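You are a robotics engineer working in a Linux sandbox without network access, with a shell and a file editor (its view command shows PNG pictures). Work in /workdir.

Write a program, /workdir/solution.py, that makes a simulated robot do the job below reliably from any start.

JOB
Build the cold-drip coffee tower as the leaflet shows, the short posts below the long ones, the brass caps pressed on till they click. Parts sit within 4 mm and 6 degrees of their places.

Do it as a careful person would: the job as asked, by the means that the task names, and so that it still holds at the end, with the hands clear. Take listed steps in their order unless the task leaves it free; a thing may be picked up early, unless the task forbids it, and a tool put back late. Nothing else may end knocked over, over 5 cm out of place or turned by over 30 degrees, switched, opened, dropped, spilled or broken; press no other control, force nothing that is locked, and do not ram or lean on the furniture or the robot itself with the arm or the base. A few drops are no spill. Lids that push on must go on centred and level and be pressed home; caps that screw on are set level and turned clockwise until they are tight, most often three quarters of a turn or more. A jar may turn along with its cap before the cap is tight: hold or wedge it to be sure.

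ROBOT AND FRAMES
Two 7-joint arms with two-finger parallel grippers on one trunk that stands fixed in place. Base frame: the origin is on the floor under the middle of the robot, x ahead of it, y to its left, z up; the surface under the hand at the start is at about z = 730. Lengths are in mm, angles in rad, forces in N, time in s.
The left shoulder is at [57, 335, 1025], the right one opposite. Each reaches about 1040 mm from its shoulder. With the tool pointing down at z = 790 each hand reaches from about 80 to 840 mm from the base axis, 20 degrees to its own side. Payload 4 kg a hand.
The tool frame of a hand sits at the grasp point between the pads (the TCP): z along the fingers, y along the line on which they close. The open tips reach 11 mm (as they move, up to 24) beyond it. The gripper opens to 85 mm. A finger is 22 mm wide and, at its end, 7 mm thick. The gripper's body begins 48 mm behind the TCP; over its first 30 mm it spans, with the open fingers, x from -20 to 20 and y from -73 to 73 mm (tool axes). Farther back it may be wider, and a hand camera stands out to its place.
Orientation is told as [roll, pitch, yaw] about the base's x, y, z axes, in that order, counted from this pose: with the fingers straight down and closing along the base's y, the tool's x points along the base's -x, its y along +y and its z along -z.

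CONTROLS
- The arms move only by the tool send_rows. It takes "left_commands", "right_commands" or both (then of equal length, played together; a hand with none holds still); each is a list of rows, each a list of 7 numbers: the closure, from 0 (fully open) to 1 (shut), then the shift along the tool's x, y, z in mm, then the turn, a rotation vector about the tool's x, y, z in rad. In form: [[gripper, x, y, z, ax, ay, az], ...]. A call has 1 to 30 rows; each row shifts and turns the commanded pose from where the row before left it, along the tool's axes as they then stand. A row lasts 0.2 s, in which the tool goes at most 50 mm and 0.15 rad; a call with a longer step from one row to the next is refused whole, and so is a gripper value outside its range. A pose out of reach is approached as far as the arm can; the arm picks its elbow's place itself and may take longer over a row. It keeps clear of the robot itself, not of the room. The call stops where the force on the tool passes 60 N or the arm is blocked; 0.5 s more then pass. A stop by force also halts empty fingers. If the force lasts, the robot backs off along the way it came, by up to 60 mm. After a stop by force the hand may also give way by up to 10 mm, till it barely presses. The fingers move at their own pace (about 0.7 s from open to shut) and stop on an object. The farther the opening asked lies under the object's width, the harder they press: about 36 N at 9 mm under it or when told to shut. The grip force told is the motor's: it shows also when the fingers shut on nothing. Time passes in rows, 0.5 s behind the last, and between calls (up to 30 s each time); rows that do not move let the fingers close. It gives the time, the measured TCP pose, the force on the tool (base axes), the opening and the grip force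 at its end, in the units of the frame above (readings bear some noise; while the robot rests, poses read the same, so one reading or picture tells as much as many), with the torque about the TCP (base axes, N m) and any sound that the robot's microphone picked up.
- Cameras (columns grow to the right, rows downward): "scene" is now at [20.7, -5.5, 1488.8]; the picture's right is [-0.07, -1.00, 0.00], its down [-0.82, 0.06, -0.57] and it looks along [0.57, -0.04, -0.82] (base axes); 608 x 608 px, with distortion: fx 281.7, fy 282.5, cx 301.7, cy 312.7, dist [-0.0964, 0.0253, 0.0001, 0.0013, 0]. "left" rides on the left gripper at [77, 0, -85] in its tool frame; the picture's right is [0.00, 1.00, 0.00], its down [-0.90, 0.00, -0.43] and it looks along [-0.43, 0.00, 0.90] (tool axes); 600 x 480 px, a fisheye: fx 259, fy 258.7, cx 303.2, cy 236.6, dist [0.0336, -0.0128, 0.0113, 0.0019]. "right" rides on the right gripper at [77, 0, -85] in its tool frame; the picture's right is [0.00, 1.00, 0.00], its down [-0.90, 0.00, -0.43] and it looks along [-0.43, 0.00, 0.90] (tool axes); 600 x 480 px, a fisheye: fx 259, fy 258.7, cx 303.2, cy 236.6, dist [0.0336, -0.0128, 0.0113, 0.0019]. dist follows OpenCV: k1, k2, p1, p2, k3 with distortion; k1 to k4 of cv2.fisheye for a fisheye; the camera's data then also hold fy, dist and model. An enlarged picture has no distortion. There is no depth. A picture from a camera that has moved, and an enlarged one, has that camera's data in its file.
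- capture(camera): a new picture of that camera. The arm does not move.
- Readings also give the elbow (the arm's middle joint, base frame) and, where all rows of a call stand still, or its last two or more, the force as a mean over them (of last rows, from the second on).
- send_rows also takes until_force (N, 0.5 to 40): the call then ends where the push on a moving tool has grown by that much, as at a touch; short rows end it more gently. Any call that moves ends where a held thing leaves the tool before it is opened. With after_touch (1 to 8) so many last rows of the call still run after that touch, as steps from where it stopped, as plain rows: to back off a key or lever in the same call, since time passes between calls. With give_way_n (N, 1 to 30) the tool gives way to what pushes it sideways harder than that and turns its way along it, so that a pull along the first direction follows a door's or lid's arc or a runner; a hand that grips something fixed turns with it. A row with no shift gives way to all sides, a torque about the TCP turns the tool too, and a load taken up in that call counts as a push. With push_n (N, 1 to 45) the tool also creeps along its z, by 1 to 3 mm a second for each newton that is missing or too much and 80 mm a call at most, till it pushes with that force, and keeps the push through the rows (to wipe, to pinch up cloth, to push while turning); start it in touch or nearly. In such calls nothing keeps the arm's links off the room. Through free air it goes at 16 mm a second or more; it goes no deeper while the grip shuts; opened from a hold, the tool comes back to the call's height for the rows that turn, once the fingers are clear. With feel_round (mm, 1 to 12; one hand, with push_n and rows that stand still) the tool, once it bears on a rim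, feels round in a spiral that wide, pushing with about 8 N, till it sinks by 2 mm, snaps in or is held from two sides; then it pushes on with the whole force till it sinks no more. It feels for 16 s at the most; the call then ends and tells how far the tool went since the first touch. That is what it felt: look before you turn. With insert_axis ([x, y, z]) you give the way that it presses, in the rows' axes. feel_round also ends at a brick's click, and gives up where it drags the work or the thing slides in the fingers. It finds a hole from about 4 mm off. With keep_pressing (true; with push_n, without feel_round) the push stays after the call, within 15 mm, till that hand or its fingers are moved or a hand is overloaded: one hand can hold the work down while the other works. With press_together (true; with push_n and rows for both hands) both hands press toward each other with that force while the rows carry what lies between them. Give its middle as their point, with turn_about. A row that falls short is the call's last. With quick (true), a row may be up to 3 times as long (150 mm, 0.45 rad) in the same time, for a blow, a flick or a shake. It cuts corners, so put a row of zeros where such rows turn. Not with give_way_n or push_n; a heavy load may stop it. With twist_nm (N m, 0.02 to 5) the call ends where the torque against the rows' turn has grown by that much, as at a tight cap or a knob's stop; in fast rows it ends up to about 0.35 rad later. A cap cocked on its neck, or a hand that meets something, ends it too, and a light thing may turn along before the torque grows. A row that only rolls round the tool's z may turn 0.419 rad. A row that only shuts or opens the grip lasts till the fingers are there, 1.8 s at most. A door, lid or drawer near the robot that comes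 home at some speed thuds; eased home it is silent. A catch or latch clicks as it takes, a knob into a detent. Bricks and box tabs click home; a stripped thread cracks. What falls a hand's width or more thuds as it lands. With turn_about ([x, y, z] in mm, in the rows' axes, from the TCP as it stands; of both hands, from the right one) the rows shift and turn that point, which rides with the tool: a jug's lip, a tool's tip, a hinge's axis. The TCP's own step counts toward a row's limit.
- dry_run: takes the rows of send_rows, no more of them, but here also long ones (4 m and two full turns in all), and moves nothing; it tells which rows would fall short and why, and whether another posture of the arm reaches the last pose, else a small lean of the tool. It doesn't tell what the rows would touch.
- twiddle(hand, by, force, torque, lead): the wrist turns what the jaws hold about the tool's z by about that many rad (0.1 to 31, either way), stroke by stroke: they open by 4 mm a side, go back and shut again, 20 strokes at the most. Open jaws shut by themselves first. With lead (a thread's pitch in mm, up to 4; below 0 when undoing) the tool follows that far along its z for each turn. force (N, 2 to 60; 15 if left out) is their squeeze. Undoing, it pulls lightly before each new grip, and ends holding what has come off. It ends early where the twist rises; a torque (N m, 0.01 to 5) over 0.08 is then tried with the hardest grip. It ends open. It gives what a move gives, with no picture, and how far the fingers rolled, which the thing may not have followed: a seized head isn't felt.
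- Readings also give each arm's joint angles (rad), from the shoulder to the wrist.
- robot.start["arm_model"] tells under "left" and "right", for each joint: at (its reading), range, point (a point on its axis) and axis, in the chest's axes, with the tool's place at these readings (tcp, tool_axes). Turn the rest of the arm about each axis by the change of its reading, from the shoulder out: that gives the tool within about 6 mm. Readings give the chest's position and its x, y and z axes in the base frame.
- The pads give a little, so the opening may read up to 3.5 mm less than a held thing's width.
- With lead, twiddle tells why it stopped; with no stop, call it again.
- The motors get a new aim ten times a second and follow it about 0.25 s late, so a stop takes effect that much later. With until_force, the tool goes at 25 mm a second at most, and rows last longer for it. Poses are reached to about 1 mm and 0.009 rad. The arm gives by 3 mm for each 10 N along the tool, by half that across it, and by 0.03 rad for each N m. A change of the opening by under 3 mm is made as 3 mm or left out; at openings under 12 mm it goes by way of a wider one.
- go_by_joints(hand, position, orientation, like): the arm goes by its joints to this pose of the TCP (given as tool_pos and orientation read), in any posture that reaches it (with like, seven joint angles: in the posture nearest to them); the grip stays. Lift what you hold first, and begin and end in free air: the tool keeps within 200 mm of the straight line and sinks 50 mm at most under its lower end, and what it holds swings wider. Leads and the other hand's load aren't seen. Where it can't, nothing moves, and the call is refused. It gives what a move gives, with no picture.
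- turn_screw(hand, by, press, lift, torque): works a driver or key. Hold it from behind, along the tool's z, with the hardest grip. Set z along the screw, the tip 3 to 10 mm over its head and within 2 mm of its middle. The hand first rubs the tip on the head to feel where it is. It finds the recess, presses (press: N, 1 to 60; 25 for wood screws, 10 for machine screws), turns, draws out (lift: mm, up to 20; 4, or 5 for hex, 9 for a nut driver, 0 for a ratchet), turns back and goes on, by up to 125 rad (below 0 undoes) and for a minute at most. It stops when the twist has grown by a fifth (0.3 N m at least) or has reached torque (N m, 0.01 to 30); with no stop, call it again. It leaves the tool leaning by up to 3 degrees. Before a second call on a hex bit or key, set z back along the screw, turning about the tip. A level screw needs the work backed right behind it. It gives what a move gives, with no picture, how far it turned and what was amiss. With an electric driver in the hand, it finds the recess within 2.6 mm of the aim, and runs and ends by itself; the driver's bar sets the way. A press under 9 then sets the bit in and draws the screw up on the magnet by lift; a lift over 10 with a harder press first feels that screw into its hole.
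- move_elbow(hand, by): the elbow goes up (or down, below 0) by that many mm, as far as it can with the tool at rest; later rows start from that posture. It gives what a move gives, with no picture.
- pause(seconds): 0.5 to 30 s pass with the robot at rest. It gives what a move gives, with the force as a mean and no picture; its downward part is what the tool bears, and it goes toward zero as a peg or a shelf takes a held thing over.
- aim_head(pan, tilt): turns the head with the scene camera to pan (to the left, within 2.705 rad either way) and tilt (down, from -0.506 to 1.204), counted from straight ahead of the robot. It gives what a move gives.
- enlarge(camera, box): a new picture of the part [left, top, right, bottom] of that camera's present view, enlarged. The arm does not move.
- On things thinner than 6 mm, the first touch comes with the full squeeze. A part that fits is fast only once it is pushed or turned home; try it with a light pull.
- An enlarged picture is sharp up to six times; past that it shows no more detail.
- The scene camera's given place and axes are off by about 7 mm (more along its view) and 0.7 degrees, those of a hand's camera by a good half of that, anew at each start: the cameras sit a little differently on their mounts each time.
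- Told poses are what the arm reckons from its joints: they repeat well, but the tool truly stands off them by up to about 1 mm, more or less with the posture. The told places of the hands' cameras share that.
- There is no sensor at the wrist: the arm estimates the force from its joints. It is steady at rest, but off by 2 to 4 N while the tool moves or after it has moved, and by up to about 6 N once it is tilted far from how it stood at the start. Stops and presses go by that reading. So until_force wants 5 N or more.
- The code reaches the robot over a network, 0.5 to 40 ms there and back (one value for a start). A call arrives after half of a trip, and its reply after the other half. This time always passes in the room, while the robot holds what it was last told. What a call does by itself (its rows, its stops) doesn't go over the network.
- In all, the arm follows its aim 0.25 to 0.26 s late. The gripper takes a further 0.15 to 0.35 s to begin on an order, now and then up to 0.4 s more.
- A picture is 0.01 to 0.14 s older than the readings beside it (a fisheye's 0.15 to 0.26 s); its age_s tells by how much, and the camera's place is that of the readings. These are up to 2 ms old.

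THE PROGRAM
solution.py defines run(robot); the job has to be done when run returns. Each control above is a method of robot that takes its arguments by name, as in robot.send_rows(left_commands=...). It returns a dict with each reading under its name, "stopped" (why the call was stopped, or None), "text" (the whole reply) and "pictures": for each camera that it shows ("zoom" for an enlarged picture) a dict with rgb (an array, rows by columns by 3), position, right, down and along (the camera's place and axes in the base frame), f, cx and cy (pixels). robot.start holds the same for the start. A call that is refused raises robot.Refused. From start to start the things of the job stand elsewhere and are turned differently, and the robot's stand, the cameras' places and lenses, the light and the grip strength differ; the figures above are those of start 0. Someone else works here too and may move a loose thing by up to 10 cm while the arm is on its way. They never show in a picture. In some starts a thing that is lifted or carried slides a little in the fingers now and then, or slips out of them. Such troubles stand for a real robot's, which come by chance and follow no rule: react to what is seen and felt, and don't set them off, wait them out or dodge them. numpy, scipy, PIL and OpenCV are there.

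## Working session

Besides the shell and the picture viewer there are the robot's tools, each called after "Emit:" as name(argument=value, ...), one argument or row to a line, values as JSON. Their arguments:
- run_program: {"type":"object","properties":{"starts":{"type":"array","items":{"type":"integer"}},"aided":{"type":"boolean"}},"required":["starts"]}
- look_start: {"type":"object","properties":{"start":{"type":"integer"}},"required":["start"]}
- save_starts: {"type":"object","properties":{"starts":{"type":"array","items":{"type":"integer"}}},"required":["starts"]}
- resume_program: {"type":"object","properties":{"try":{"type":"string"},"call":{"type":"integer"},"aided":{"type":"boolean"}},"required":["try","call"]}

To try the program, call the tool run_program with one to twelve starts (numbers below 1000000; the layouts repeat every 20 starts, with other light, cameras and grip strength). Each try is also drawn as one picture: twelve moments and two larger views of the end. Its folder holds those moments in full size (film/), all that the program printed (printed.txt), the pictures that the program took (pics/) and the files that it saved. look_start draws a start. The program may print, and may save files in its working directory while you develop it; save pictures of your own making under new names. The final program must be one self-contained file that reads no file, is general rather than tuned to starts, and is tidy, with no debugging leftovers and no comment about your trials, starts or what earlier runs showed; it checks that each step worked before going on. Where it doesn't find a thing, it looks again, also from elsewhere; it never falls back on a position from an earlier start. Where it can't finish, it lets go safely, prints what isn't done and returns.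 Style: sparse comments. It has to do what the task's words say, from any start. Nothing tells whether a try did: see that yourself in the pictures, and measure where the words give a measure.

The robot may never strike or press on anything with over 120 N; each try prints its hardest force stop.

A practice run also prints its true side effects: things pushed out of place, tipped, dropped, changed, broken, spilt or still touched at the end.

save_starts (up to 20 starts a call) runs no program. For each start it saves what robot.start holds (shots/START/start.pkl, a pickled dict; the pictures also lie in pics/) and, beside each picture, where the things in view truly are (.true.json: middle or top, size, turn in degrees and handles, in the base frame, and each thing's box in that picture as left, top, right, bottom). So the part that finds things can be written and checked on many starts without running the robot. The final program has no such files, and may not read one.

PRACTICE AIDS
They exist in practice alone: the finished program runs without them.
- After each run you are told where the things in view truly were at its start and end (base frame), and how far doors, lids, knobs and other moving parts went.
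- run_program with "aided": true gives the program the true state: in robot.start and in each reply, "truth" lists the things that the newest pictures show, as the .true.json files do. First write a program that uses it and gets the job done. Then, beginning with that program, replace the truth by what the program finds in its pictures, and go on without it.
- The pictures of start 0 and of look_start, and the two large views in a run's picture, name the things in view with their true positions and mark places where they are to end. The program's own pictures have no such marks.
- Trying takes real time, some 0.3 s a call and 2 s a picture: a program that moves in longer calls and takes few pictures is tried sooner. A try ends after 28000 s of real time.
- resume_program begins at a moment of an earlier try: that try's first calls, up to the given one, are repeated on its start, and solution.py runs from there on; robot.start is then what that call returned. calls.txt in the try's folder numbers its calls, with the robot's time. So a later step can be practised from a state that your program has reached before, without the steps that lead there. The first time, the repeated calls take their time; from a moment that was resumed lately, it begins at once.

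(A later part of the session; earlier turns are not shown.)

```bash
cd /workdir && cat src/5_finding.py
```

```text
# ---------------------------------------------------------------- finding things on the table

PLAN_STEP = 4.0
PLAN = np.stack(np.meshgrid(np.arange(180, 1400, PLAN_STEP), np.arange(-800, 800, PLAN_STEP), TABLE_Z,
                            indexing='ij'), -1)[:, :, 0]


def above(value, limit, softness):
    return 0.5 + 0.5 * np.tanh((value - limit) / softness)


def materials(view):
    """How much each pixel looks like each material, judged against the table's blue."""
    colours = log_colours(cv2.GaussianBlur(np.float32(view.picture['rgb']), (0, 0), 1.2))
    pixels = view.project(PLAN)
    seen = sample(colours, pixels)[view.shows(pixels)]
    seen = seen[seen[:, 2] > np.percentile(seen[:, 2], 30)]
    blue = seen[:, 1] - seen[:, 0]
    red, blue, light = np.moveaxis(colours - np.median(seen[blue > np.percentile(blue, 80)], 0), -1, 0)
    warm, yellow = above(red, 0.25, 0.05), above(-blue, 1.05 * red, 0.07)
    brass = above(-blue, 0.62, 0.08) * above(-blue, 1.5 * red, 0.1)
    table = above(blue - red, -0.17, 0.05)
    size = int(0.12 * view.picture['f']) | 1
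    around = cv2.blur(table * blue, (size, size)) / (cv2.blur(table, (size, size)) + 1e-3)
    return {'table': table, 'dark': warm * (1 - yellow), 'pale': warm * yellow * (1 - brass), 'brass': brass,
            'white': (1 - table) * (1 - warm) * above(light, 0.1, 0.1),
            'glass': above(around - blue, 0.025, 0.025) * above(blue - red, -0.26, 0.04)}


def largest_patch(mask, opening):
    mask = cv2.morphologyEx(mask.astype(np.uint8), cv2.MORPH_OPEN, np.ones((opening, opening), np.uint8))
    count, labels, stats, _ = cv2.connectedComponentsWithStats(mask)
    if count < 2:
        return np.zeros((0, 2), np.float32)
    return np.float32(PLAN[labels == 1 + stats[1:, cv2.CC_STAT_AREA].argmax()][:, :2])


def on_plan(view, image):
    pixels = view.project(PLAN)
    return sample(np.float32(image), pixels) * view.shows(pixels)


def find_table(view):
    """The middle of the table's top as a pose, and its half sizes."""
    patch = largest_patch(cv2.blur(on_plan(view, materials(view)['table']), (3, 3)) > 0.5, 3)
    if len(patch) * PLAN_STEP ** 2 < 1e5:
        raise Trouble('the table is not in sight')
    yaw = (np.radians(cv2.minAreaRect(patch)[2]) + np.pi / 4) % (np.pi / 2) - np.pi / 4
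    local = patch @ turn(2, yaw)[:2, :2]
    low, high = np.percentile(local, [0.2, 99.8], axis=0)
    low[0] = np.percentile(local[(local[:, 1] < low[1] + 60) | (local[:, 1] > high[1] - 60), 0], 0.5)
    return spun(yaw) @ pose([*(low + high) / 2, TABLE_Z]), (high - low) / 2 + PLAN_STEP / 2


def within(frame, half, points, margin=0.0):
    return (np.abs(carry(inverse(frame), points)[..., :2]) < half[:2] + margin).all(-1)


def find_leaflet(view, table):
    """A box round the standing leaflet, or None."""
    white = cv2.morphologyEx(on_plan(view, materials(view)['white']), cv2.MORPH_CLOSE, np.ones((9, 9))) > 0.4
    patch = largest_patch(white & within(*table, PLAN, -10), 3)
    if len(patch) * PLAN_STEP ** 2 < 6000:
        return None
    corners = cv2.convexHull(patch)[:, 0]
    sides = np.roll(corners, -1, 0) - corners
    sides = unit(sides[np.abs(sides[:, 1]) > 2 * np.abs(sides[:, 0])])
    axes = [turn(2, np.arctan(-x / y)) for x, y in sides]
    front = min(axes, key=lambda a: (patch @ a[:2, 0]).mean() - (patch @ a[:2, 0]).min())
    local = patch @ front[:2, :2]
    foot = local[:, 0].min()
    left, right = np.percentile(local[local[:, 0] < foot + 80, 1], [100, 0])
    return pose(front @ [foot + 95, (left + right) / 2, TABLE_Z], front), np.array([103, (left - right) / 2 + 10, 320])


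RACK_SLOTS = [(shape, np.array([x, y, 14.0])) for shape, x in ((LONG_POST, 30), (SHORT_POST, -30)) for y in (-60, 0, 60)]
RACK_HALF, BLOCK_HALF = np.array([55, 85, 14.0]), np.array([70, 32, 38.0])
BLOCK_HOLE, FLASK_RISE, VALVE_RISE = 37.0, 26.0, 6.0
FULL_TURN = np.arange(0, 2 * np.pi, np.pi / 10)


class Finder:
    """Looks for shapes in one view; what has been found is blanked out for later searches."""
    STEP = 2.5

    def __init__(self, view, table, leaflet):
        self.view, self.found = view, []
        self.maps, self.edges = materials(view), edge_field(view, 0.9, 1.2)
        x, y = (np.arange(-half, half, self.STEP) for half in table[1])
        self.grid = np.stack(np.meshgrid(x, y, 0, indexing='ij'), -1)[:, :, 0]
        self.table = table[0]
        self.places = carry(self.table, self.grid.reshape(-1, 3))
        if leaflet:
            frame, (deep, wide, high) = leaflet
            wedge = [(x, y, z) for y in np.linspace(10 - wide, wide - 10, 9) for x, z in ((8 - deep, 0), (0, high), (deep - 8, 0))]
            self.blank(carry(frame, np.array(wedge)), self.maps)

    def blank(self, points, materials_):
        shadow = cv2.convexHull(np.int32(np.clip(self.view.project(points), -5000, 5000)))
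        for name in materials_:
            cv2.fillConvexPoly(self.maps[name], shadow, 0)

    def claim(self, part):
        self.found.append(part)
        for radius, low, high in part.shape.hull:
            rims = np.vstack([circle(radius + 1, z, 8)[0] for z in (low, high)])
            self.blank(carry(part.frame, rims), [m for m in self.maps if (m == 'glass') == (part.shape.material == 'glass')])

    def read(self, image, points):
        pixels = self.view.project(points.reshape(-1, 3))
        values = [sample(image, some[None])[0] for some in np.array_split(pixels, len(pixels) // 30000 + 1)]
        return (np.concatenate(values) * self.view.shows(pixels)).reshape(points.shape[:-1])

    def nearby(self, material, points, reach):
        """The share of a material round each point."""
        size = 2 * int(reach * self.view.scale(points.mean(0))) + 1
        return self.read(cv2.blur(self.maps[material], (size, size)), points)

    def scores(self, shape, rest, places):
        """Fit of colour and outline for a shape that rests so at each of the places."""
        scores, probes = np.zeros(len(places)), carry(rest, shape.balls()[:, :3])
        some = np.flatnonzero(self.nearby(shape.material, places + probes.mean(0), shape.radius) > 0.08)
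        for other in self.found:
            if not is_lying(other.frame):
                room = other.shape.radius + min(shape.radius, 23) - 5
                some = some[(np.linalg.norm(places[some, :2] - other.frame[:2, 3], axis=1) > room)
                            | (np.abs(places[some, 2] - other.middle[2]) > other.shape.height / 2 + 30)]
        if not len(some):
            return scores
        colour = self.read(self.maps[shape.material], places[some, None] + probes[::1 + len(probes) // 50]).mean(1)
        some, colour = some[colour > 0.25], colour[colour > 0.25]
        tiles = np.round(places[some, :2] / 70) @ [1, 1000]
        for tile in np.unique(tiles):
            frames, tint = shifted(rest, places[some[tiles == tile]]), colour[tiles == tile]
            points, tangents = outline(shape, frames[tint.argmax()], self.view, spacing=10)
            if len(points) >= 8:
                scores[some[tiles == tile]] = match(self.view, self.edges, frames, points, tangents) * np.sqrt(tint)
        return scores

    def best(self, shape, rests, places, false_spots=()):
        """The best score and pose among all these resting poses and places; spots that have misled count less."""
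        found, trust = [(0.0, None)], np.ones(len(places))
        for spot in false_spots:
            trust[np.linalg.norm(places[:, :2] - spot[:2], axis=1) < 12] *= 0.55
        for rest in rests if len(places) else ():
            scores = self.scores(shape, rest, places) * trust
            found.append((scores.max(), shifted(rest, places[scores.argmax()])))
        return max(found, key=lambda f: f[0])

    def denies(self, part, others):
        """Whether the part's place is in plain sight and the part is not there."""
        clear, whole = (len(outline(part.shape, part.frame, self.view, some)[0]) for some in (others, ()))
        framed = self.view.shows(self.view.project(carry(part.frame, part.shape.balls()[:, :3])), 10).all()
        if not framed or clear < max(0.7 * whole, 8) or not in_sight(self.view.eye, part.middle[None], self.view.balls)[0]:
            return False
        middle = part.middle * [1, 1, 0]
        return self.best(part.shape, [shifted(part.frame, -middle)], middle + level_grid(7.5, 2.5))[0] < 0.8 * part.shape.telling

    def rack(self, slots):
        """The best score and pose of the rack, going by the posts in these slots."""
        maps = {shape: np.float32(self.scores(shape, pose(slot * UP), self.places)).reshape(self.grid.shape[:2])
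                for shape, slot in dict(slots).items()}
        found = []
        for yaw in np.arange(0, 2 * np.pi, 0.03):
            total = sum(cv2.warpAffine(maps[shape], np.c_[np.eye(2), -(turn(2, yaw) @ slot)[1::-1] / self.STEP],
                                       self.grid.shape[1::-1]) for shape, slot in slots)
            found.append((total.max() / len(slots), self.table @ pose(self.grid.reshape(-1, 3)[total.argmax()], turn(2, yaw))))
        return max(found, key=lambda f: f[0])

    def block(self, flask):
        """The pose of the block that the flask stands in; the flask is at its +x end."""
        frames = pose([*flask.frame[:2, 3], TABLE_Z], turn(2, np.arange(0, 2 * np.pi, 0.03))) @ pose([-BLOCK_HOLE, 0, 0])
        top = np.array([(x, y, BLOCK_HALF[2]) for x in range(-66, 20, 6) for y in (-26, 26)])
        wood = self.read(self.maps['pale'] + self.maps['brass'], carry(frames, top)).mean(1)
        fit = wood - 0.3 * self.read(self.maps['pale'], carry(frames, top * [1, 1.4, 1])).mean(1)
        return frames[np.convolve(np.tile(fit, 3), np.ones(7), 'same')[len(fit):2 * len(fit)].argmax()]


class Room:
    """What is known of the table and the things on it."""
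    ORDER = [BASE, SHELF, SHELF, VALVE, FILTER, STOPPER, FLASK, CYLINDER, CARAFE, CAP, CAP, CAP]

    def __init__(self):
        self.table = self.leaflet = self.rack = self.block = None
        self.posts = [Part(shape, None, lost=True) for shape, _ in RACK_SLOTS]
        self.parts = self.posts + [Part(shape, None, lost=True) for shape in self.ORDER]
        self.base = self.parts[len(self.posts)]
        self.false_spots = {part.shape: [] for part in self.parts}      # where a close look did not find such a part
        self.hunches = {}                                               # each lost part's best score and pose so far

    def standing(self, *but):
        return [p for p in self.parts if not p.lost and not p.held and p not in but]

    def furnish(self, view):
        self.table = find_table(view)
        self.leaflet = find_leaflet(view, self.table)

    def obstacles(self, *but, arms=np.zeros((0, 4)), top=True):
        frame, (deep, wide) = self.table
        boxes = [(frame @ pose([0, -wide - 508, 0]), [2000, 500, 2000]), (frame @ pose([deep + 500, 0, 0]), [500, 2000, 2000]),
                 (frame @ pose([0, wide + 520, -300]), [deep, 500, 330]), (pose([-20, 0, 900]), [130, 190, 700])]
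        boxes += [(frame @ pose([0, 0, -50]), [deep, wide, 50])] if top else []
        boxes += [box for box in (self.leaflet, (self.rack, RACK_HALF), (self.block, BLOCK_HALF)) if box and box[0] is not None]
        cylinders = [(p.frame, *c) for p in self.standing(*but) for c in p.shape.hull]
        pegs = [] if self.base.frame is None else [self.base.frame @ pose(place + BASE_TOP * UP) for place in POST_PLACES]
        pegs += [] if self.rack is None else [self.rack @ pose(slot) for _, slot in RACK_SLOTS]
        return Obstacles(boxes, cylinders + [(peg, 5, 0, PEG_LENGTH) for peg in pegs], arms)

    def tops(self):
        """The places on the base, the shelves and the rack where a dropped part may lie."""
        disc = level_grid(85, Finder.STEP)
        tops = [carry(p.frame, disc + UP * (BASE_TOP if p is self.base else SHELF_THICKNESS)) for p in self.standing() if p.shape.flat]
        if self.rack is not None:
            board = level_grid(102, Finder.STEP)
            tops.append(carry(self.rack, board[within(pose(), RACK_HALF, board)] + UP * RACK_HALF[2]))
        return np.vstack([np.zeros((0, 3)), *tops])

    def tower(self):
        """The base and the short posts on it as one part."""
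        posts = [Body(post_profile(100), carry(inverse(self.base.frame), p.frame[None, :3, 3])[0])
                 for p in self.posts if p.built and p.shape is SHORT_POST]
        hull = [(BASE.radius, 0, 120)] if posts else BASE.hull
        return Part(replace(BASE, bodies=BASE.bodies + posts, hull=hull), self.base.frame)

    def put(self, part, frame, rough=False):
        """Notes where a part has been found; the base takes along what is built on it."""
        if part is self.base and part.frame is not None:
            frame = frame @ spun(THIRD * np.round(yaw_of(inverse(frame) @ part.frame) / THIRD))
            for other in self.parts:
                if other.built:
                    other.frame = frame @ inverse(part.frame) @ other.frame
        part.frame, part.lost, part.rough = frame, False, rough

    def confirm(self, part, frame, fit):
        """Takes over what a close look has measured, or gives the part up for lost."""
        if fit < part.shape.convincing:
            part.lost = True
            self.false_spots[part.shape].append(part.middle)
            raise Trouble(f'the {part.shape.name} is not where it was')
        part.frame, part.rough = frame, False

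    def take_stock(self, view, recheck=True):
        """Searches a wide view for the lost parts and, on a recheck, for those that are not at their places."""
        finder = Finder(view, self.table, self.leaflet)

        def is_doubtful(part):
            return not part.held and not part.built and (part.lost or (recheck and finder.denies(part, self.standing(part))))

        racked = [(p, slot) for p, slot in zip(self.posts, RACK_SLOTS) if not p.taken]
        if len(racked) > 2 and sum(is_doubtful(p) for p, _ in racked) > 1:
            score, frame = finder.rack([slot for _, slot in racked])
            if score > 0.3:
                self.rack = frame
                for part, (_, slot) in racked:
                    self.put(part, frame @ pose(slot))
        doubtful = [part for part in self.parts if is_doubtful(part)]
        missing = self.search_all(finder, doubtful, self.standing(*doubtful))
        dropped = [part for part in missing if part.taken]
        if dropped:
            finder = Finder(view, self.table, self.leaflet)
            finder.places = self.tops()
            self.search_all(finder, dropped, [p for p in self.standing(*missing) if not p.shape.flat])
        self.seat_valve()

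    def search_all(self, finder, wanted, known):
        """Searches among the known parts for the wanted ones, and gives those still missing."""
        for part in known:
            finder.claim(part)
        for upset in (False, True):
            wanted = [part for part in wanted if not self.search_for(finder, part, upset)]
        return wanted

    def seat_valve(self):
        """A valve at the block's second hole stands in it, and shows better how the block lies."""
        valve, flask = (next(p for p in self.parts if p.shape is shape) for shape in (VALVE, FLASK))
        if self.block is None or valve.lost or valve.taken or flask.lost or flask.taken:
            return
        if apart(valve.frame, self.block @ pose([-BLOCK_HOLE, 0, 0])) < 35:
            x, y = flask.frame[:2, 3] - valve.frame[:2, 3]
            self.block = pose([*(valve.frame + flask.frame)[:2, 3] / 2, TABLE_Z], turn(2, np.arctan2(y, x)))
            valve.frame = pose([*valve.frame[:2, 3], TABLE_Z + VALVE_RISE])

    def search_for(self, finder, part, upset):
        """Looks for a part in its usual attitude, or upset; tells whether it was found."""
        shape, places, rests = part.shape, finder.places, resting_poses(part.shape)
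        if not part.lost:
            places = places[np.linalg.norm(places[:, :2] - part.middle[:2], axis=1) < 130]
        if (shape is CAP) == upset:
            options = [(rests[:1], places)]
            if shape is FLASK:
                options.append(([pose(UP * FLASK_RISE)], places[finder.nearby('pale', places + UP * BLOCK_HALF[2], 40) > 0.15]))
            if part in self.posts and self.rack is not None:
                options.append((rests[:1], carry(self.rack, np.vstack([slot + level_grid(2.5, 2.5) for _, slot in RACK_SLOTS]))))
        else:
            options = [([spun(yaw) @ rest for rest in rests[1:] for yaw in (FULL_TURN if is_lying(rest) else [0])], places)]
        if upset and (part.frame is None or shape.flat):
            return False
        found = [finder.best(shape, *option, self.false_spots[shape]) for option in options]
        score, frame = found[-1] if found[-1][0] >= shape.telling else found[0]
        if score < shape.telling:
            if score > self.hunches.get(part, [0.4 * shape.telling])[0]:
                self.hunches[part] = score, frame
            return False
        if shape.flat:
            frame = search(shape, frame @ spun(np.arange(0, THIRD, 0.04)), level_grid(3, 1.5), finder.view, 1.5, finder.found)[0]
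        misled = any(np.linalg.norm(spot - Part(shape, frame).middle) < 25 for spot in self.false_spots[shape])
        self.put(part, frame, rough=part.taken or upset or misled)
        if shape is FLASK and not part.taken and frame[2, 3] > TABLE_Z + 9 and not is_lying(frame):
            self.block = finder.block(part)
        finder.claim(part)
        return True
```

```bash
cd /workdir && cat src/6_robot.py src/7_planning.py
```

```text
# ---------------------------------------------------------------- driving the arms

SWIVELS = (-0.7, -0.35, 0.0, 0.3, 0.6, 0.9)


class Link:
    """The robot and its latest readings."""

    def __init__(self, robot):
        self.robot, self.now, self.cameras = robot, dict(robot.start), dict(robot.start['pictures'])
        self.heard = []

    def call(self, control, **arguments):
        try:
            reply = getattr(self.robot, control)(**arguments)
        except self.robot.Refused as refusal:
            raise Refusal(f'{control} was refused: {refusal}')
        self.now.update(reply)
        self.heard += re.findall(r'\w+', ' '.join(re.findall(r'heard:(.*)', reply['text'])))
        return reply

    def capture(self, camera):
        return self.call('capture', camera=camera)['pictures'][camera]

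    def enlarge(self, camera, centre, size):
        """A square enlargement, moved as far as needed to lie within the camera's picture."""
        whole = np.array(self.cameras[camera]['rgb'].shape[1::-1])
        size = min(size, whole.min())
        corner = np.clip(centre - size / 2, 0, whole - size)
        box = [int(v) for v in (*corner, *(corner + size))]
        return self.call('enlarge', camera=camera, box=box)['pictures']['zoom']


class Arm:
    def __init__(self, link, name, room):
        self.link, self.name, self.room, self.other = link, name, room, None
        self.side = 1 if name == 'left' else -1
        self.rest = np.array([-0.2 if name == 'left' else 0.05, 0.2, 0, 1.25, 0, 0.7, 1.2])
        self.fix, self.calibrated = np.zeros(6), False
        self.mounts = [inverse(self.tool) @ View(link.cameras[name], self.fix).told]
        self.aim, self.opening = self.tool, FULL_GAP
        self.load = self.hold = self.grip = None        # the part in the fingers, its pose in the tool frame, its grip

    def reading(self, what):
        return np.array(self.link.now[f'{self.name}_{what}'], float)

    @property
    def tool(self):
        return pose(self.reading('tool_pos'), Rotation.from_euler('xyz', self.reading('orientation')).as_matrix() @ FINGERS_DOWN)

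    @property
    def q(self):
        return self.reading('joint angles')

    @property
    def gap(self):
        return float(self.reading('finger_gap'))

    @property
    def mount(self):
        """The camera's told pose in the tool frame, averaged over all pictures."""
        mean = np.mean(self.mounts, 0)
        return pose(mean[:3, 3], Rotation.from_matrix(mean[:3, :3]).as_matrix())

    def balls(self):
        return hand_balls(self.gap, self.load and moved_balls(self.hold, self.load.shape.balls()))

    def obstacles(self, *but, top=True):
        """The room and the other arm in its rest posture."""
        tool, joints = forward(self.other.side, self.other.rest)
        hand = np.vstack([BODY_BALLS[BODY_BALLS[:, 3] > 21], [(0, y, -30, 55) for y in (-25, 25)]])
        return self.room.obstacles(*but, arms=np.vstack([moved_balls(tool, hand), np.c_[link_balls(joints)]]), top=top)

    def postures(self, paths, obstacles, near=None):
        """For each path of tool poses the cost and joint angles of the best posture along it."""
        swivel, sign = (values.reshape(-1, 1, 1) for values in np.meshgrid(SWIVELS, (1, -1)))
        q = backward(self.side, np.broadcast_to(paths, (len(sign), *paths.shape)), swivel, sign)
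        cost = (awkwardness(q) + 1.5 * (swivel - 0.1) ** 2 + 0.5 * (sign < 0)).max(-1)
        cost[~(np.abs(np.diff(q, axis=-2)).sum(-2).max(-1) < 1.2)] = np.inf
        fit = np.isfinite(cost)
        if fit.any():
            room = obstacles.link_clearance(forward(self.side, q[fit])[1]).min(-1)
            cost[fit] += np.where(room > 15, np.maximum(0, 45 - room) / 4, np.inf) \
                + 0.3 * np.abs(q[fit][:, 0] - self.rest) @ [1, 1, 1, 0, 1, 0, 0.5]
            cost[fit] += 0 if near is None else 8 * np.abs(q[fit][:, 0] - near).max(1)
        best = cost.argmin(0), np.arange(len(paths))
        return cost[best], np.nan_to_num(q[best])

    def check_load(self):
        if self.load and (self.gap < 4 or 'left the tool' in str(self.link.now.get('stopped'))):
            part, self.load = self.load, None
            part.frame, part.held, part.lost = self.tool @ self.hold, False, True
            raise Trouble(f'the {part.shape.name} slipped out of the fingers')

    def jump(self, tool, like, splits=4):
        """One move by the joints; one that is refused is made in halves, and a short one by rows."""
        angles = Rotation.from_matrix(tool[:3, :3] @ FINGERS_DOWN).as_euler('xyz')
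        try:
            reply = self.link.call('go_by_joints', hand=self.name, position=tool[:3, 3].tolist(),
                                   orientation=angles.tolist(), like=like.tolist())
        except Refusal:
            if np.abs(like - self.q).max() < 0.2:
                return self.move(tool)
            if not splits:
                raise
            halfway = (self.q + like) / 2
            self.jump(forward(self.side, halfway)[0], halfway, splits - 1)
            return self.jump(tool, like, splits - 1)
        self.aim = self.tool if reply['stopped'] else tool
        self.check_load()
        if reply['stopped']:
            raise Trouble(f'the {self.name} arm was stopped: {reply["stopped"]}')

    def travel(self, goal, tool=None):
        """Goes to a posture along a clear route."""
        self.other.park()
        self.follow(goal, tool)

    def follow(self, goal, tool=None):
        route = find_route(self.side, self.q, goal, self.balls(), self.obstacles(), self.rest, self.load is not None)
        legs = [q for a, b in zip(route, route[1:]) for q in short_legs(self.side, a, b)]
        for q in legs:
            self.jump(tool if q is legs[-1] and tool is not None else forward(self.side, q)[0], q)

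    def park(self):
        if np.abs(self.q - self.rest).max() > 0.15:
            self.follow(self.rest)

    def rows(self, steps, **options):
        rows = [[1 - self.opening / FULL_GAP, *map(float, step)] for step in steps]
        return self.link.call('send_rows', **{f'{self.name}_commands': rows}, **options)

    def glide(self, goal, stride=15.0, **options):
        """Moves straight to a tool pose; tells whether it got there without a stop."""
        shift, swing = goal[:3, 3] - self.aim[:3, 3], rotation_between(self.aim, goal)
        count = int(min(max(np.linalg.norm(shift) / stride, np.linalg.norm(swing) / 0.06) + 1, 30))
        axes = [self.aim[:3, :3] @ Rotation.from_rotvec(swing * k / count).as_matrix() for k in range(count)]
        reply = self.rows([np.r_[shift @ a, swing] / count for a in axes], **options)
        self.aim = self.tool if reply['stopped'] else goal
        self.check_load()
        return not reply['stopped']

    def move(self, goal, stride=15.0):
        if not self.glide(goal, stride):
            raise Trouble(f'the {self.name} hand met something')

    def relax(self):
        """Stops pressing on whatever the hand bears on."""
        self.glide(self.tool)

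    def open_to(self, gap):
        self.opening = float(np.clip(gap, 0, FULL_GAP))
        self.rows(np.zeros((1, 6)))

    def look(self, points=None, settle=True):
        """A view from the hand's camera, enlarged to the given points; its tool is the hand's exact pose."""
        if settle:
            time.sleep(0.5)
        if points is None:
            picture = self.link.capture(self.name)
        else:
            whole = View(self.link.cameras[self.name], self.fix)
            whole.frame = self.tool @ self.mount @ nudge(self.fix)
            pixels = np.clip(whole.project(points), 0, whole.image.shape[1::-1])
            picture = self.link.enlarge(self.name, (pixels.min(0) + pixels.max(0)) / 2, max(np.ptp(pixels, axis=0).max(), 100))
        view = View(picture, self.fix, moved_balls(self.tool, finger_balls(self.gap)))
        self.mounts.append(inverse(self.tool) @ view.told)
        view.tool = view.told @ inverse(self.mount)
        self.check_load()
        return view


def surround(part, margin, frame=None):
    """Points round a part, to frame a picture of it."""
    rims = [circle(r + margin, z, 30)[0] for r, low, high in part.shape.hull for z in (low - margin / 2, high + margin / 2)]
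    return carry(part.frame if frame is None else frame, np.vstack(rims))


def calibrate(sightings, sigmas, part_sigma):
    """The camera's fix that best explains sightings (view, part, pose as seen); the parts are moved too."""
    parts = list({part: 0 for _, part, _ in sightings})
    marks = []
    for view, part, seen in sightings:
        points, tangents = outline(part.shape, seen, view, spacing=20)
        marks.append((view, parts.index(part), points, *in_picture(view, seen, points, tangents), view.scale(seen[:3, 3])))

    def placed(x, k):
        dx, dy, yaw = x[6 + 3 * k:9 + 3 * k] * part_sigma
        return shifted(parts[k].frame, [dx, dy, 0]) @ spun(yaw / 60)

    def misses(x):
        for view, k, points, pixels, normals, scale in marks:
            view.frame = view.told @ nudge(x[:6] * sigmas)
            yield ((view.project(carry(placed(x, k), points)) - pixels) * normals).sum(1) / scale

    def costs(x, slack):
        return np.concatenate([x] + [miss / (1 + (miss / slack) ** 2) ** 0.25 * 15 / len(miss) ** 0.5 for miss in misses(x)])

    x = np.zeros(6 + 3 * len(parts))
    for slack in (10, 0.4):
        x = least_squares(costs, x, args=(slack,)).x
    error = np.median(np.abs(np.concatenate(list(misses(x)))))
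    return x[:6] * sigmas, {part: placed(x, k) for k, part in enumerate(parts)}, error
# ---------------------------------------------------------------- choosing a grasp

@dataclass(eq=False)
class Grip:
    width: float
    height: float           # of the grasp point on the part's axis
    depth: float            # how far the finger tips reach past that point
    leans: tuple            # angles in degrees between the fingers and the axis
    spare: float = 7        # room on each side of the open fingers
    offset: float = 0       # of the grasp point along the line of closing
    cost: float = 0

    @property
    def opening(self):
        return min(self.width + 2 * self.spare, FULL_GAP)

    def tool(self, lean, spin):
        """The tool's pose in the part's frame."""
        return pose([0, self.offset, self.height], leaning(0, np.radians(lean), spin)) \
            @ pose([0, 0, self.depth - tip_reach(self.width)])


GRIPS = {
    SHORT_POST: [Grip(20, 82, 14, (20, 30, 40, 60, 75)), Grip(20, 75, 5, (70, 60), cost=8)],
    LONG_POST: [Grip(20, 118, 14, (20, 30, 40, 60, 75)), Grip(20, 105, 5, (70, 60), cost=8)],
    CARAFE: [Grip(68, 24, 10, (55, 65, 45)), Grip(47.5, 80, 10, (30, 20, 45, 60, 90), cost=5)],
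    CYLINDER: [Grip(54, 70, 14, (35, 25, 45, 60, 75))],
    FILTER: [Grip(14, 78, 7, (20, 10, 30, 45), spare=6), Grip(14, 78, 2, (60, 75), spare=6, cost=12)],
    VALVE: [Grip(52, 42, 6, (25, 35, 15, 45), spare=6), Grip(52, 46, 5, (60,), spare=6, cost=8)],
    FLASK: [Grip(71, 56, 10, (60, 70, 80)), Grip(43, 108, 6, (35, 45, 25, 60), cost=5)],
    STOPPER: [Grip(14, 25, 4.5, (30, 20, 40), spare=6), Grip(50, 12, 5, (45, 60, 75), cost=8)],
    CAP: [Grip(19, 16.5, 5, (70, 80, 60), spare=6)],
    SHELF: [Grip(68, 1 + 11 * np.sin(np.radians(lean)), 0, (lean,), spare=9, offset=offset, cost=lean / 5)
            for lean in (0, 6, 12, 18, 24, 30) for offset in (-51, 51)],
}
# Where else the fingers can close on a part that only has to be moved on the table: widths and heights.
WAISTS = {
    SHORT_POST: [(20, h) for h in (12, 35, 60, 88)], LONG_POST: [(20, h) for h in (12, 45, 75, 100, 128)],
    CARAFE: [(68, 14), (68, 24), (47.5, 80)], CYLINDER: [(54, h) for h in (25, 50, 75)],
    FILTER: [(14, 78), (46, 2)], VALVE: [(52, 37), (52, 43), (38, 25)], FLASK: [(71, 46), (71, 58), (43, 106)],
    STOPPER: [(50, 11), (14, 25), (37, 2)], CAP: [(19, 9), (19, 15)], SHELF: [],
}
SPINS = np.arange(24) * np.pi / 12
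LOOK_BACK, LEAVE_BACK, LIFT, HOVER = 80.0, 60.0, 60.0, 22.0
DETOUR_COST = 12


def fits_round(shape, grip, lean):
    """Whether the hand can come in and close so without meeting the part elsewhere."""
    solid, tools = Obstacles(cylinders=[(pose(), *c) for c in shape.hull]), np.array([grip.tool(lean, spin) for spin in (0, np.pi)])
    way_in = np.concatenate([backed(tools, distance) for distance in (0, 15, 30, 45)])
    return solid.hand_clearance(way_in, hand_balls(grip.opening)).min() > 1.5 \
        and solid.hand_clearance(tools, hand_balls(grip.width)).min() > -1.5


@cache
def grips_for(shape, final):
    """The grips that put a part on the tower, or else all that can move it."""
    grips = list(GRIPS[shape])
    for width, height in () if final else WAISTS[shape]:
        for depth, cost in ((3 + width / 9, 5), (1, 11)):
            grip = Grip(width, height, depth, (), cost=cost + abs(height - shape.height / 2) / 12)
            grips += [replace(grip, leans=(lean,)) for lean in range(15, 180, 15) if fits_round(shape, grip, lean)]
    return grips + [replace(grip, spare=3, cost=grip.cost + 10) for grip in grips if not shape.flat]


@dataclass
class Seat:
    """Where a part is to go: its pose there, how deep it goes in, and the parts that take it."""
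    frame: np.ndarray
    depth: float
    takers: list
    mouth: np.ndarray       # points on the rims or pins that it has to meet
    cost: float = 0

    def holds(self, part, slack):
        return np.linalg.norm((part.frame - self.frame)[:3, 3]) < slack and part.frame[2, 2] > 0.99


@dataclass
class Plan:
    cost: float
    taking_cost: float
    arm: Arm
    grip: Grip
    on_part: np.ndarray     # the tool's pose in the part's frame
    posture: np.ndarray     # for the look before the grasp
    seat: Seat = None


def backed(tool, distance):
    return tool @ pose([0, 0, -distance])


def crowding(obstacles, paths, balls, least=2.0):
    """A cost for how near the hand comes to things along each path."""
    room = obstacles.hand_clearance(paths, balls).min(-1)
    return np.where(room > least, 12 * np.maximum(0, 1 - room / 22) ** 2, np.inf)


def path_costs(arm, paths, balls, obstacles, allowed=True):
    """The cost and first posture for each path of tool poses."""
    cost, q = np.where(allowed, np.zeros(len(paths)), np.inf), np.zeros((len(paths), 7))
    some = np.flatnonzero(cost < np.inf)
    if len(some):
        cost[some], postures = arm.postures(paths[some][:, [0, len(paths[0]) // 2, -1]], obstacles)
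        q[some], some = postures[:, 0], some[cost[some] < np.inf]
    if len(some):
        cost[some] += crowding(obstacles, paths[some], balls)
    return cost, q


def clears_table(tools, grip):
    tips = np.array([(x, y, tip_reach(grip.width)) for x in (-11, 11) for y in (-grip.opening / 2 - 6, grip.opening / 2 + 6)])
    rest = hand_balls(grip.opening)[PAD_BALLS:]
    return (carry(tools, tips)[..., 2].min(-1) > TABLE_Z + 0.6) \
        & ((carry(tools, rest[:, :3])[..., 2] - rest[:, 3]).min(-1) > TABLE_Z + 5)


def taking(arm, part, grip, on_part):
    """Costs and first postures for taking a part with the tool at these poses on it."""
    tools = part.frame @ on_part
    paths = np.stack([backed(tools, LOOK_BACK), backed(tools, LOOK_BACK / 3), tools,
                      raised(tools, LIFT / 3), raised(tools, LIFT)], 1)
    return path_costs(arm, paths, hand_balls(grip.opening), arm.obstacles(part, top=False), clears_table(tools, grip))


def placing(arm, part, grip, hold, seat):
    """Costs, first postures and the part's spins for all ways to set a part so held on its seat."""
    spins = SPINS[::8] if part.shape is SHELF else SPINS
    tools = seat.frame @ spun(spins) @ inverse(hold)
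    paths = np.stack([raised(tools, seat.depth + HOVER), raised(tools, seat.depth / 2), tools,
                      backed(tools, LEAVE_BACK / 3), backed(tools, LEAVE_BACK)], 1)
    obstacles = arm.obstacles(part, *[taker for taker, _ in seat.takers if taker.shape is not BASE], top=False)
    return *path_costs(arm, paths, hand_balls(grip.opening), obstacles, clears_table(raised(tools, 2), grip)), spins


def ways_to_take(arms, part, final, attempt=0):
    """Plans without a seat, the best one for each grip; failed attempts shuffle their costs."""
    plans, rng = [], np.random.default_rng(attempt)
    for arm, grip in product(arms, grips_for(part.shape, final)):
        across = max(0, -arm.side * part.frame[1, 3]) / 60
        for (rank, lean), spin in product(enumerate(grip.leans), (np.pi,) if part.shape is CAP and final else (np.pi, 0)):
            on_part = spun(SPINS) @ grip.tool(lean, spin)
            first, q = taking(arm, part, grip, on_part)
            cost = first + grip.cost + rank + across + 6 * (spin == 0) + 3 * attempt * rng.random(len(SPINS))
            alike = [np.arange(k, len(SPINS), 8) for k in range(8)] if part.shape is SHELF else [np.arange(len(SPINS))]
            for k in [some[cost[some].argmin()] for some in alike if cost[some].min() < np.inf]:
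                plans.append(Plan(cost[k], first[k], arm, grip, on_part[k], q[k]))
    return plans


def best_plan(ways, part, seats, limit=np.inf):
    """The cheapest way to take a part and set it on one of the seats, if there is one under the limit."""
    best = None
    for way, seat in sorted(product(ways, seats), key=lambda pair: pair[0].cost + pair[1].cost):
        if way.cost + seat.cost + 2 > limit:
            break
        cost = way.cost + seat.cost + placing(way.arm, part, way.grip, inverse(way.on_part), seat)[0].min()
        if cost < limit:
            best, limit = replace(way, cost=cost, seat=seat), cost
    return best


def table_seat(frame, cost=0):
    return Seat(frame, 34, [], frame[None, :3, 3], cost)


def spare_seats(room, part):
    """Roomy spots on the table for a part, best standing, or else with its top toward the robot."""
    frame, (deep, wide) = room.table
    spots = carry(frame, np.array([(x, y, 0) for x in np.arange(80 - deep, -40, 20) for y in np.arange(130 - wide, wide - 80, 20)]))
    space = room.obstacles(part, top=False).distance(spots + 15 * UP) - part.shape.radius
    worth = np.minimum(space, 80) - np.abs(spots[:, 0] - 540) / 10 - np.abs(np.abs(spots[:, 1]) - 230) / 15 \
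        + np.minimum(np.linalg.norm(spots - room.base.frame[:3, 3], axis=1), 260) / 5
    best = [np.where(side * spots[:, 1] > 0, worth, -999).argmax() for side in (1, -1)]
    best = sorted([k for k in best if space[k] > 15], key=lambda k: -worth[k])
    rests = resting_poses(part.shape)[part.shape is CAP:] + ([tipped(part.shape, 1.45)] if part.shape in (VALVE, STOPPER) else [])
    return [table_seat(shifted(spun(np.pi + yaw) @ rest, spots[k]), 4 * tilt_of(rest) + 4 * abs(yaw) + rank)
            for rest in rests[:1 if part.shape.flat else None] for yaw in ((0, 1.4, -1.4) if is_lying(rest) else (0,))
            for rank, k in enumerate(best)]


def onward_cost(arms, part, spare, seat):
    """What it would cost to bring a part from a spare seat to its own."""
    frame, part.frame = part.frame, spare.frame
    plan = best_plan(ways_to_take(arms, part, True), part, [seat])
    part.frame = frame
    return plan.cost if plan else 60 + 20 * tilt_of(spare.frame) + 200 * (np.abs(frame - spare.frame).max() < 25)


def plan_move(arms, part, seat, attempt=0):
    """The best way to bring a part to its seat, or else, or if it has none, to a spare one."""
    plan = seat and best_plan(ways_to_take(arms, part, True, attempt), part, [seat])
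    if not plan or plan.cost > DETOUR_COST + 18:
        ways, spares = ways_to_take(arms, part, False, attempt), spare_seats(arms[0].room, part)
        for spare in spares if ways and seat else ():
            spare.cost += DETOUR_COST + onward_cost(arms, part, spare, seat)
        plan = best_plan(ways, part, spares, plan.cost if plan else np.inf) or plan
    if not plan:
        raise Cornered(f'no hand can take the {part.shape.name} there')
    return plan


def blocking(arms, part, seat):
    """The loose neighbour that has to go before a cornered part can be taken."""
    loose = [p for p in arms[0].room.standing(part)
             if p.shape is not BASE and not p.built and np.linalg.norm(p.middle - part.middle) < 110 + p.shape.size]
    loose.sort(key=lambda p: np.linalg.norm(p.middle - part.middle) - p.shape.size)
    try:
        for neighbour in loose[:4]:
            neighbour.lost = True
            with suppress(Cornered):
                plan_move(arms, part, seat)
                return neighbour
    finally:
        for neighbour in loose:
            neighbour.lost = False
    raise Cornered(f'no hand can take the {part.shape.name} there')


def peeking(arm, goal, seat, posture):
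    """A tool pose near the one over the seat from which the camera sees the seat past the held part."""
    over, radius = raised(goal, seat.depth + HOVER) @ inverse(arm.hold), arm.load.shape.radius
    shifts = np.array([turn(2, way) @ [far * (radius + 12), 0, high] for way in SPINS[::2]
                       for far in (0.4, 0.8, 1.3, 1.8) for high in (0, 40)])
    tools, balls, obstacles = shifted(over, shifts), arm.balls(), arm.obstacles()
    seen = np.array([in_sight((tool @ arm.mount)[:3, 3], seat.mouth, moved_balls(tool, balls)).mean() for tool in tools])
    paths = np.stack([tools, shifted(over, shifts / 2)], 1)
    cost, q = arm.postures(paths, obstacles, near=posture)
    cost += crowding(obstacles, paths, balls, least=5) / 2 + np.linalg.norm(shifts, axis=1) / 15 - 25 * seen
    return (tools[cost.argmin()], q[cost.argmin(), 0]) if cost.min() < np.inf else (over, posture)
```

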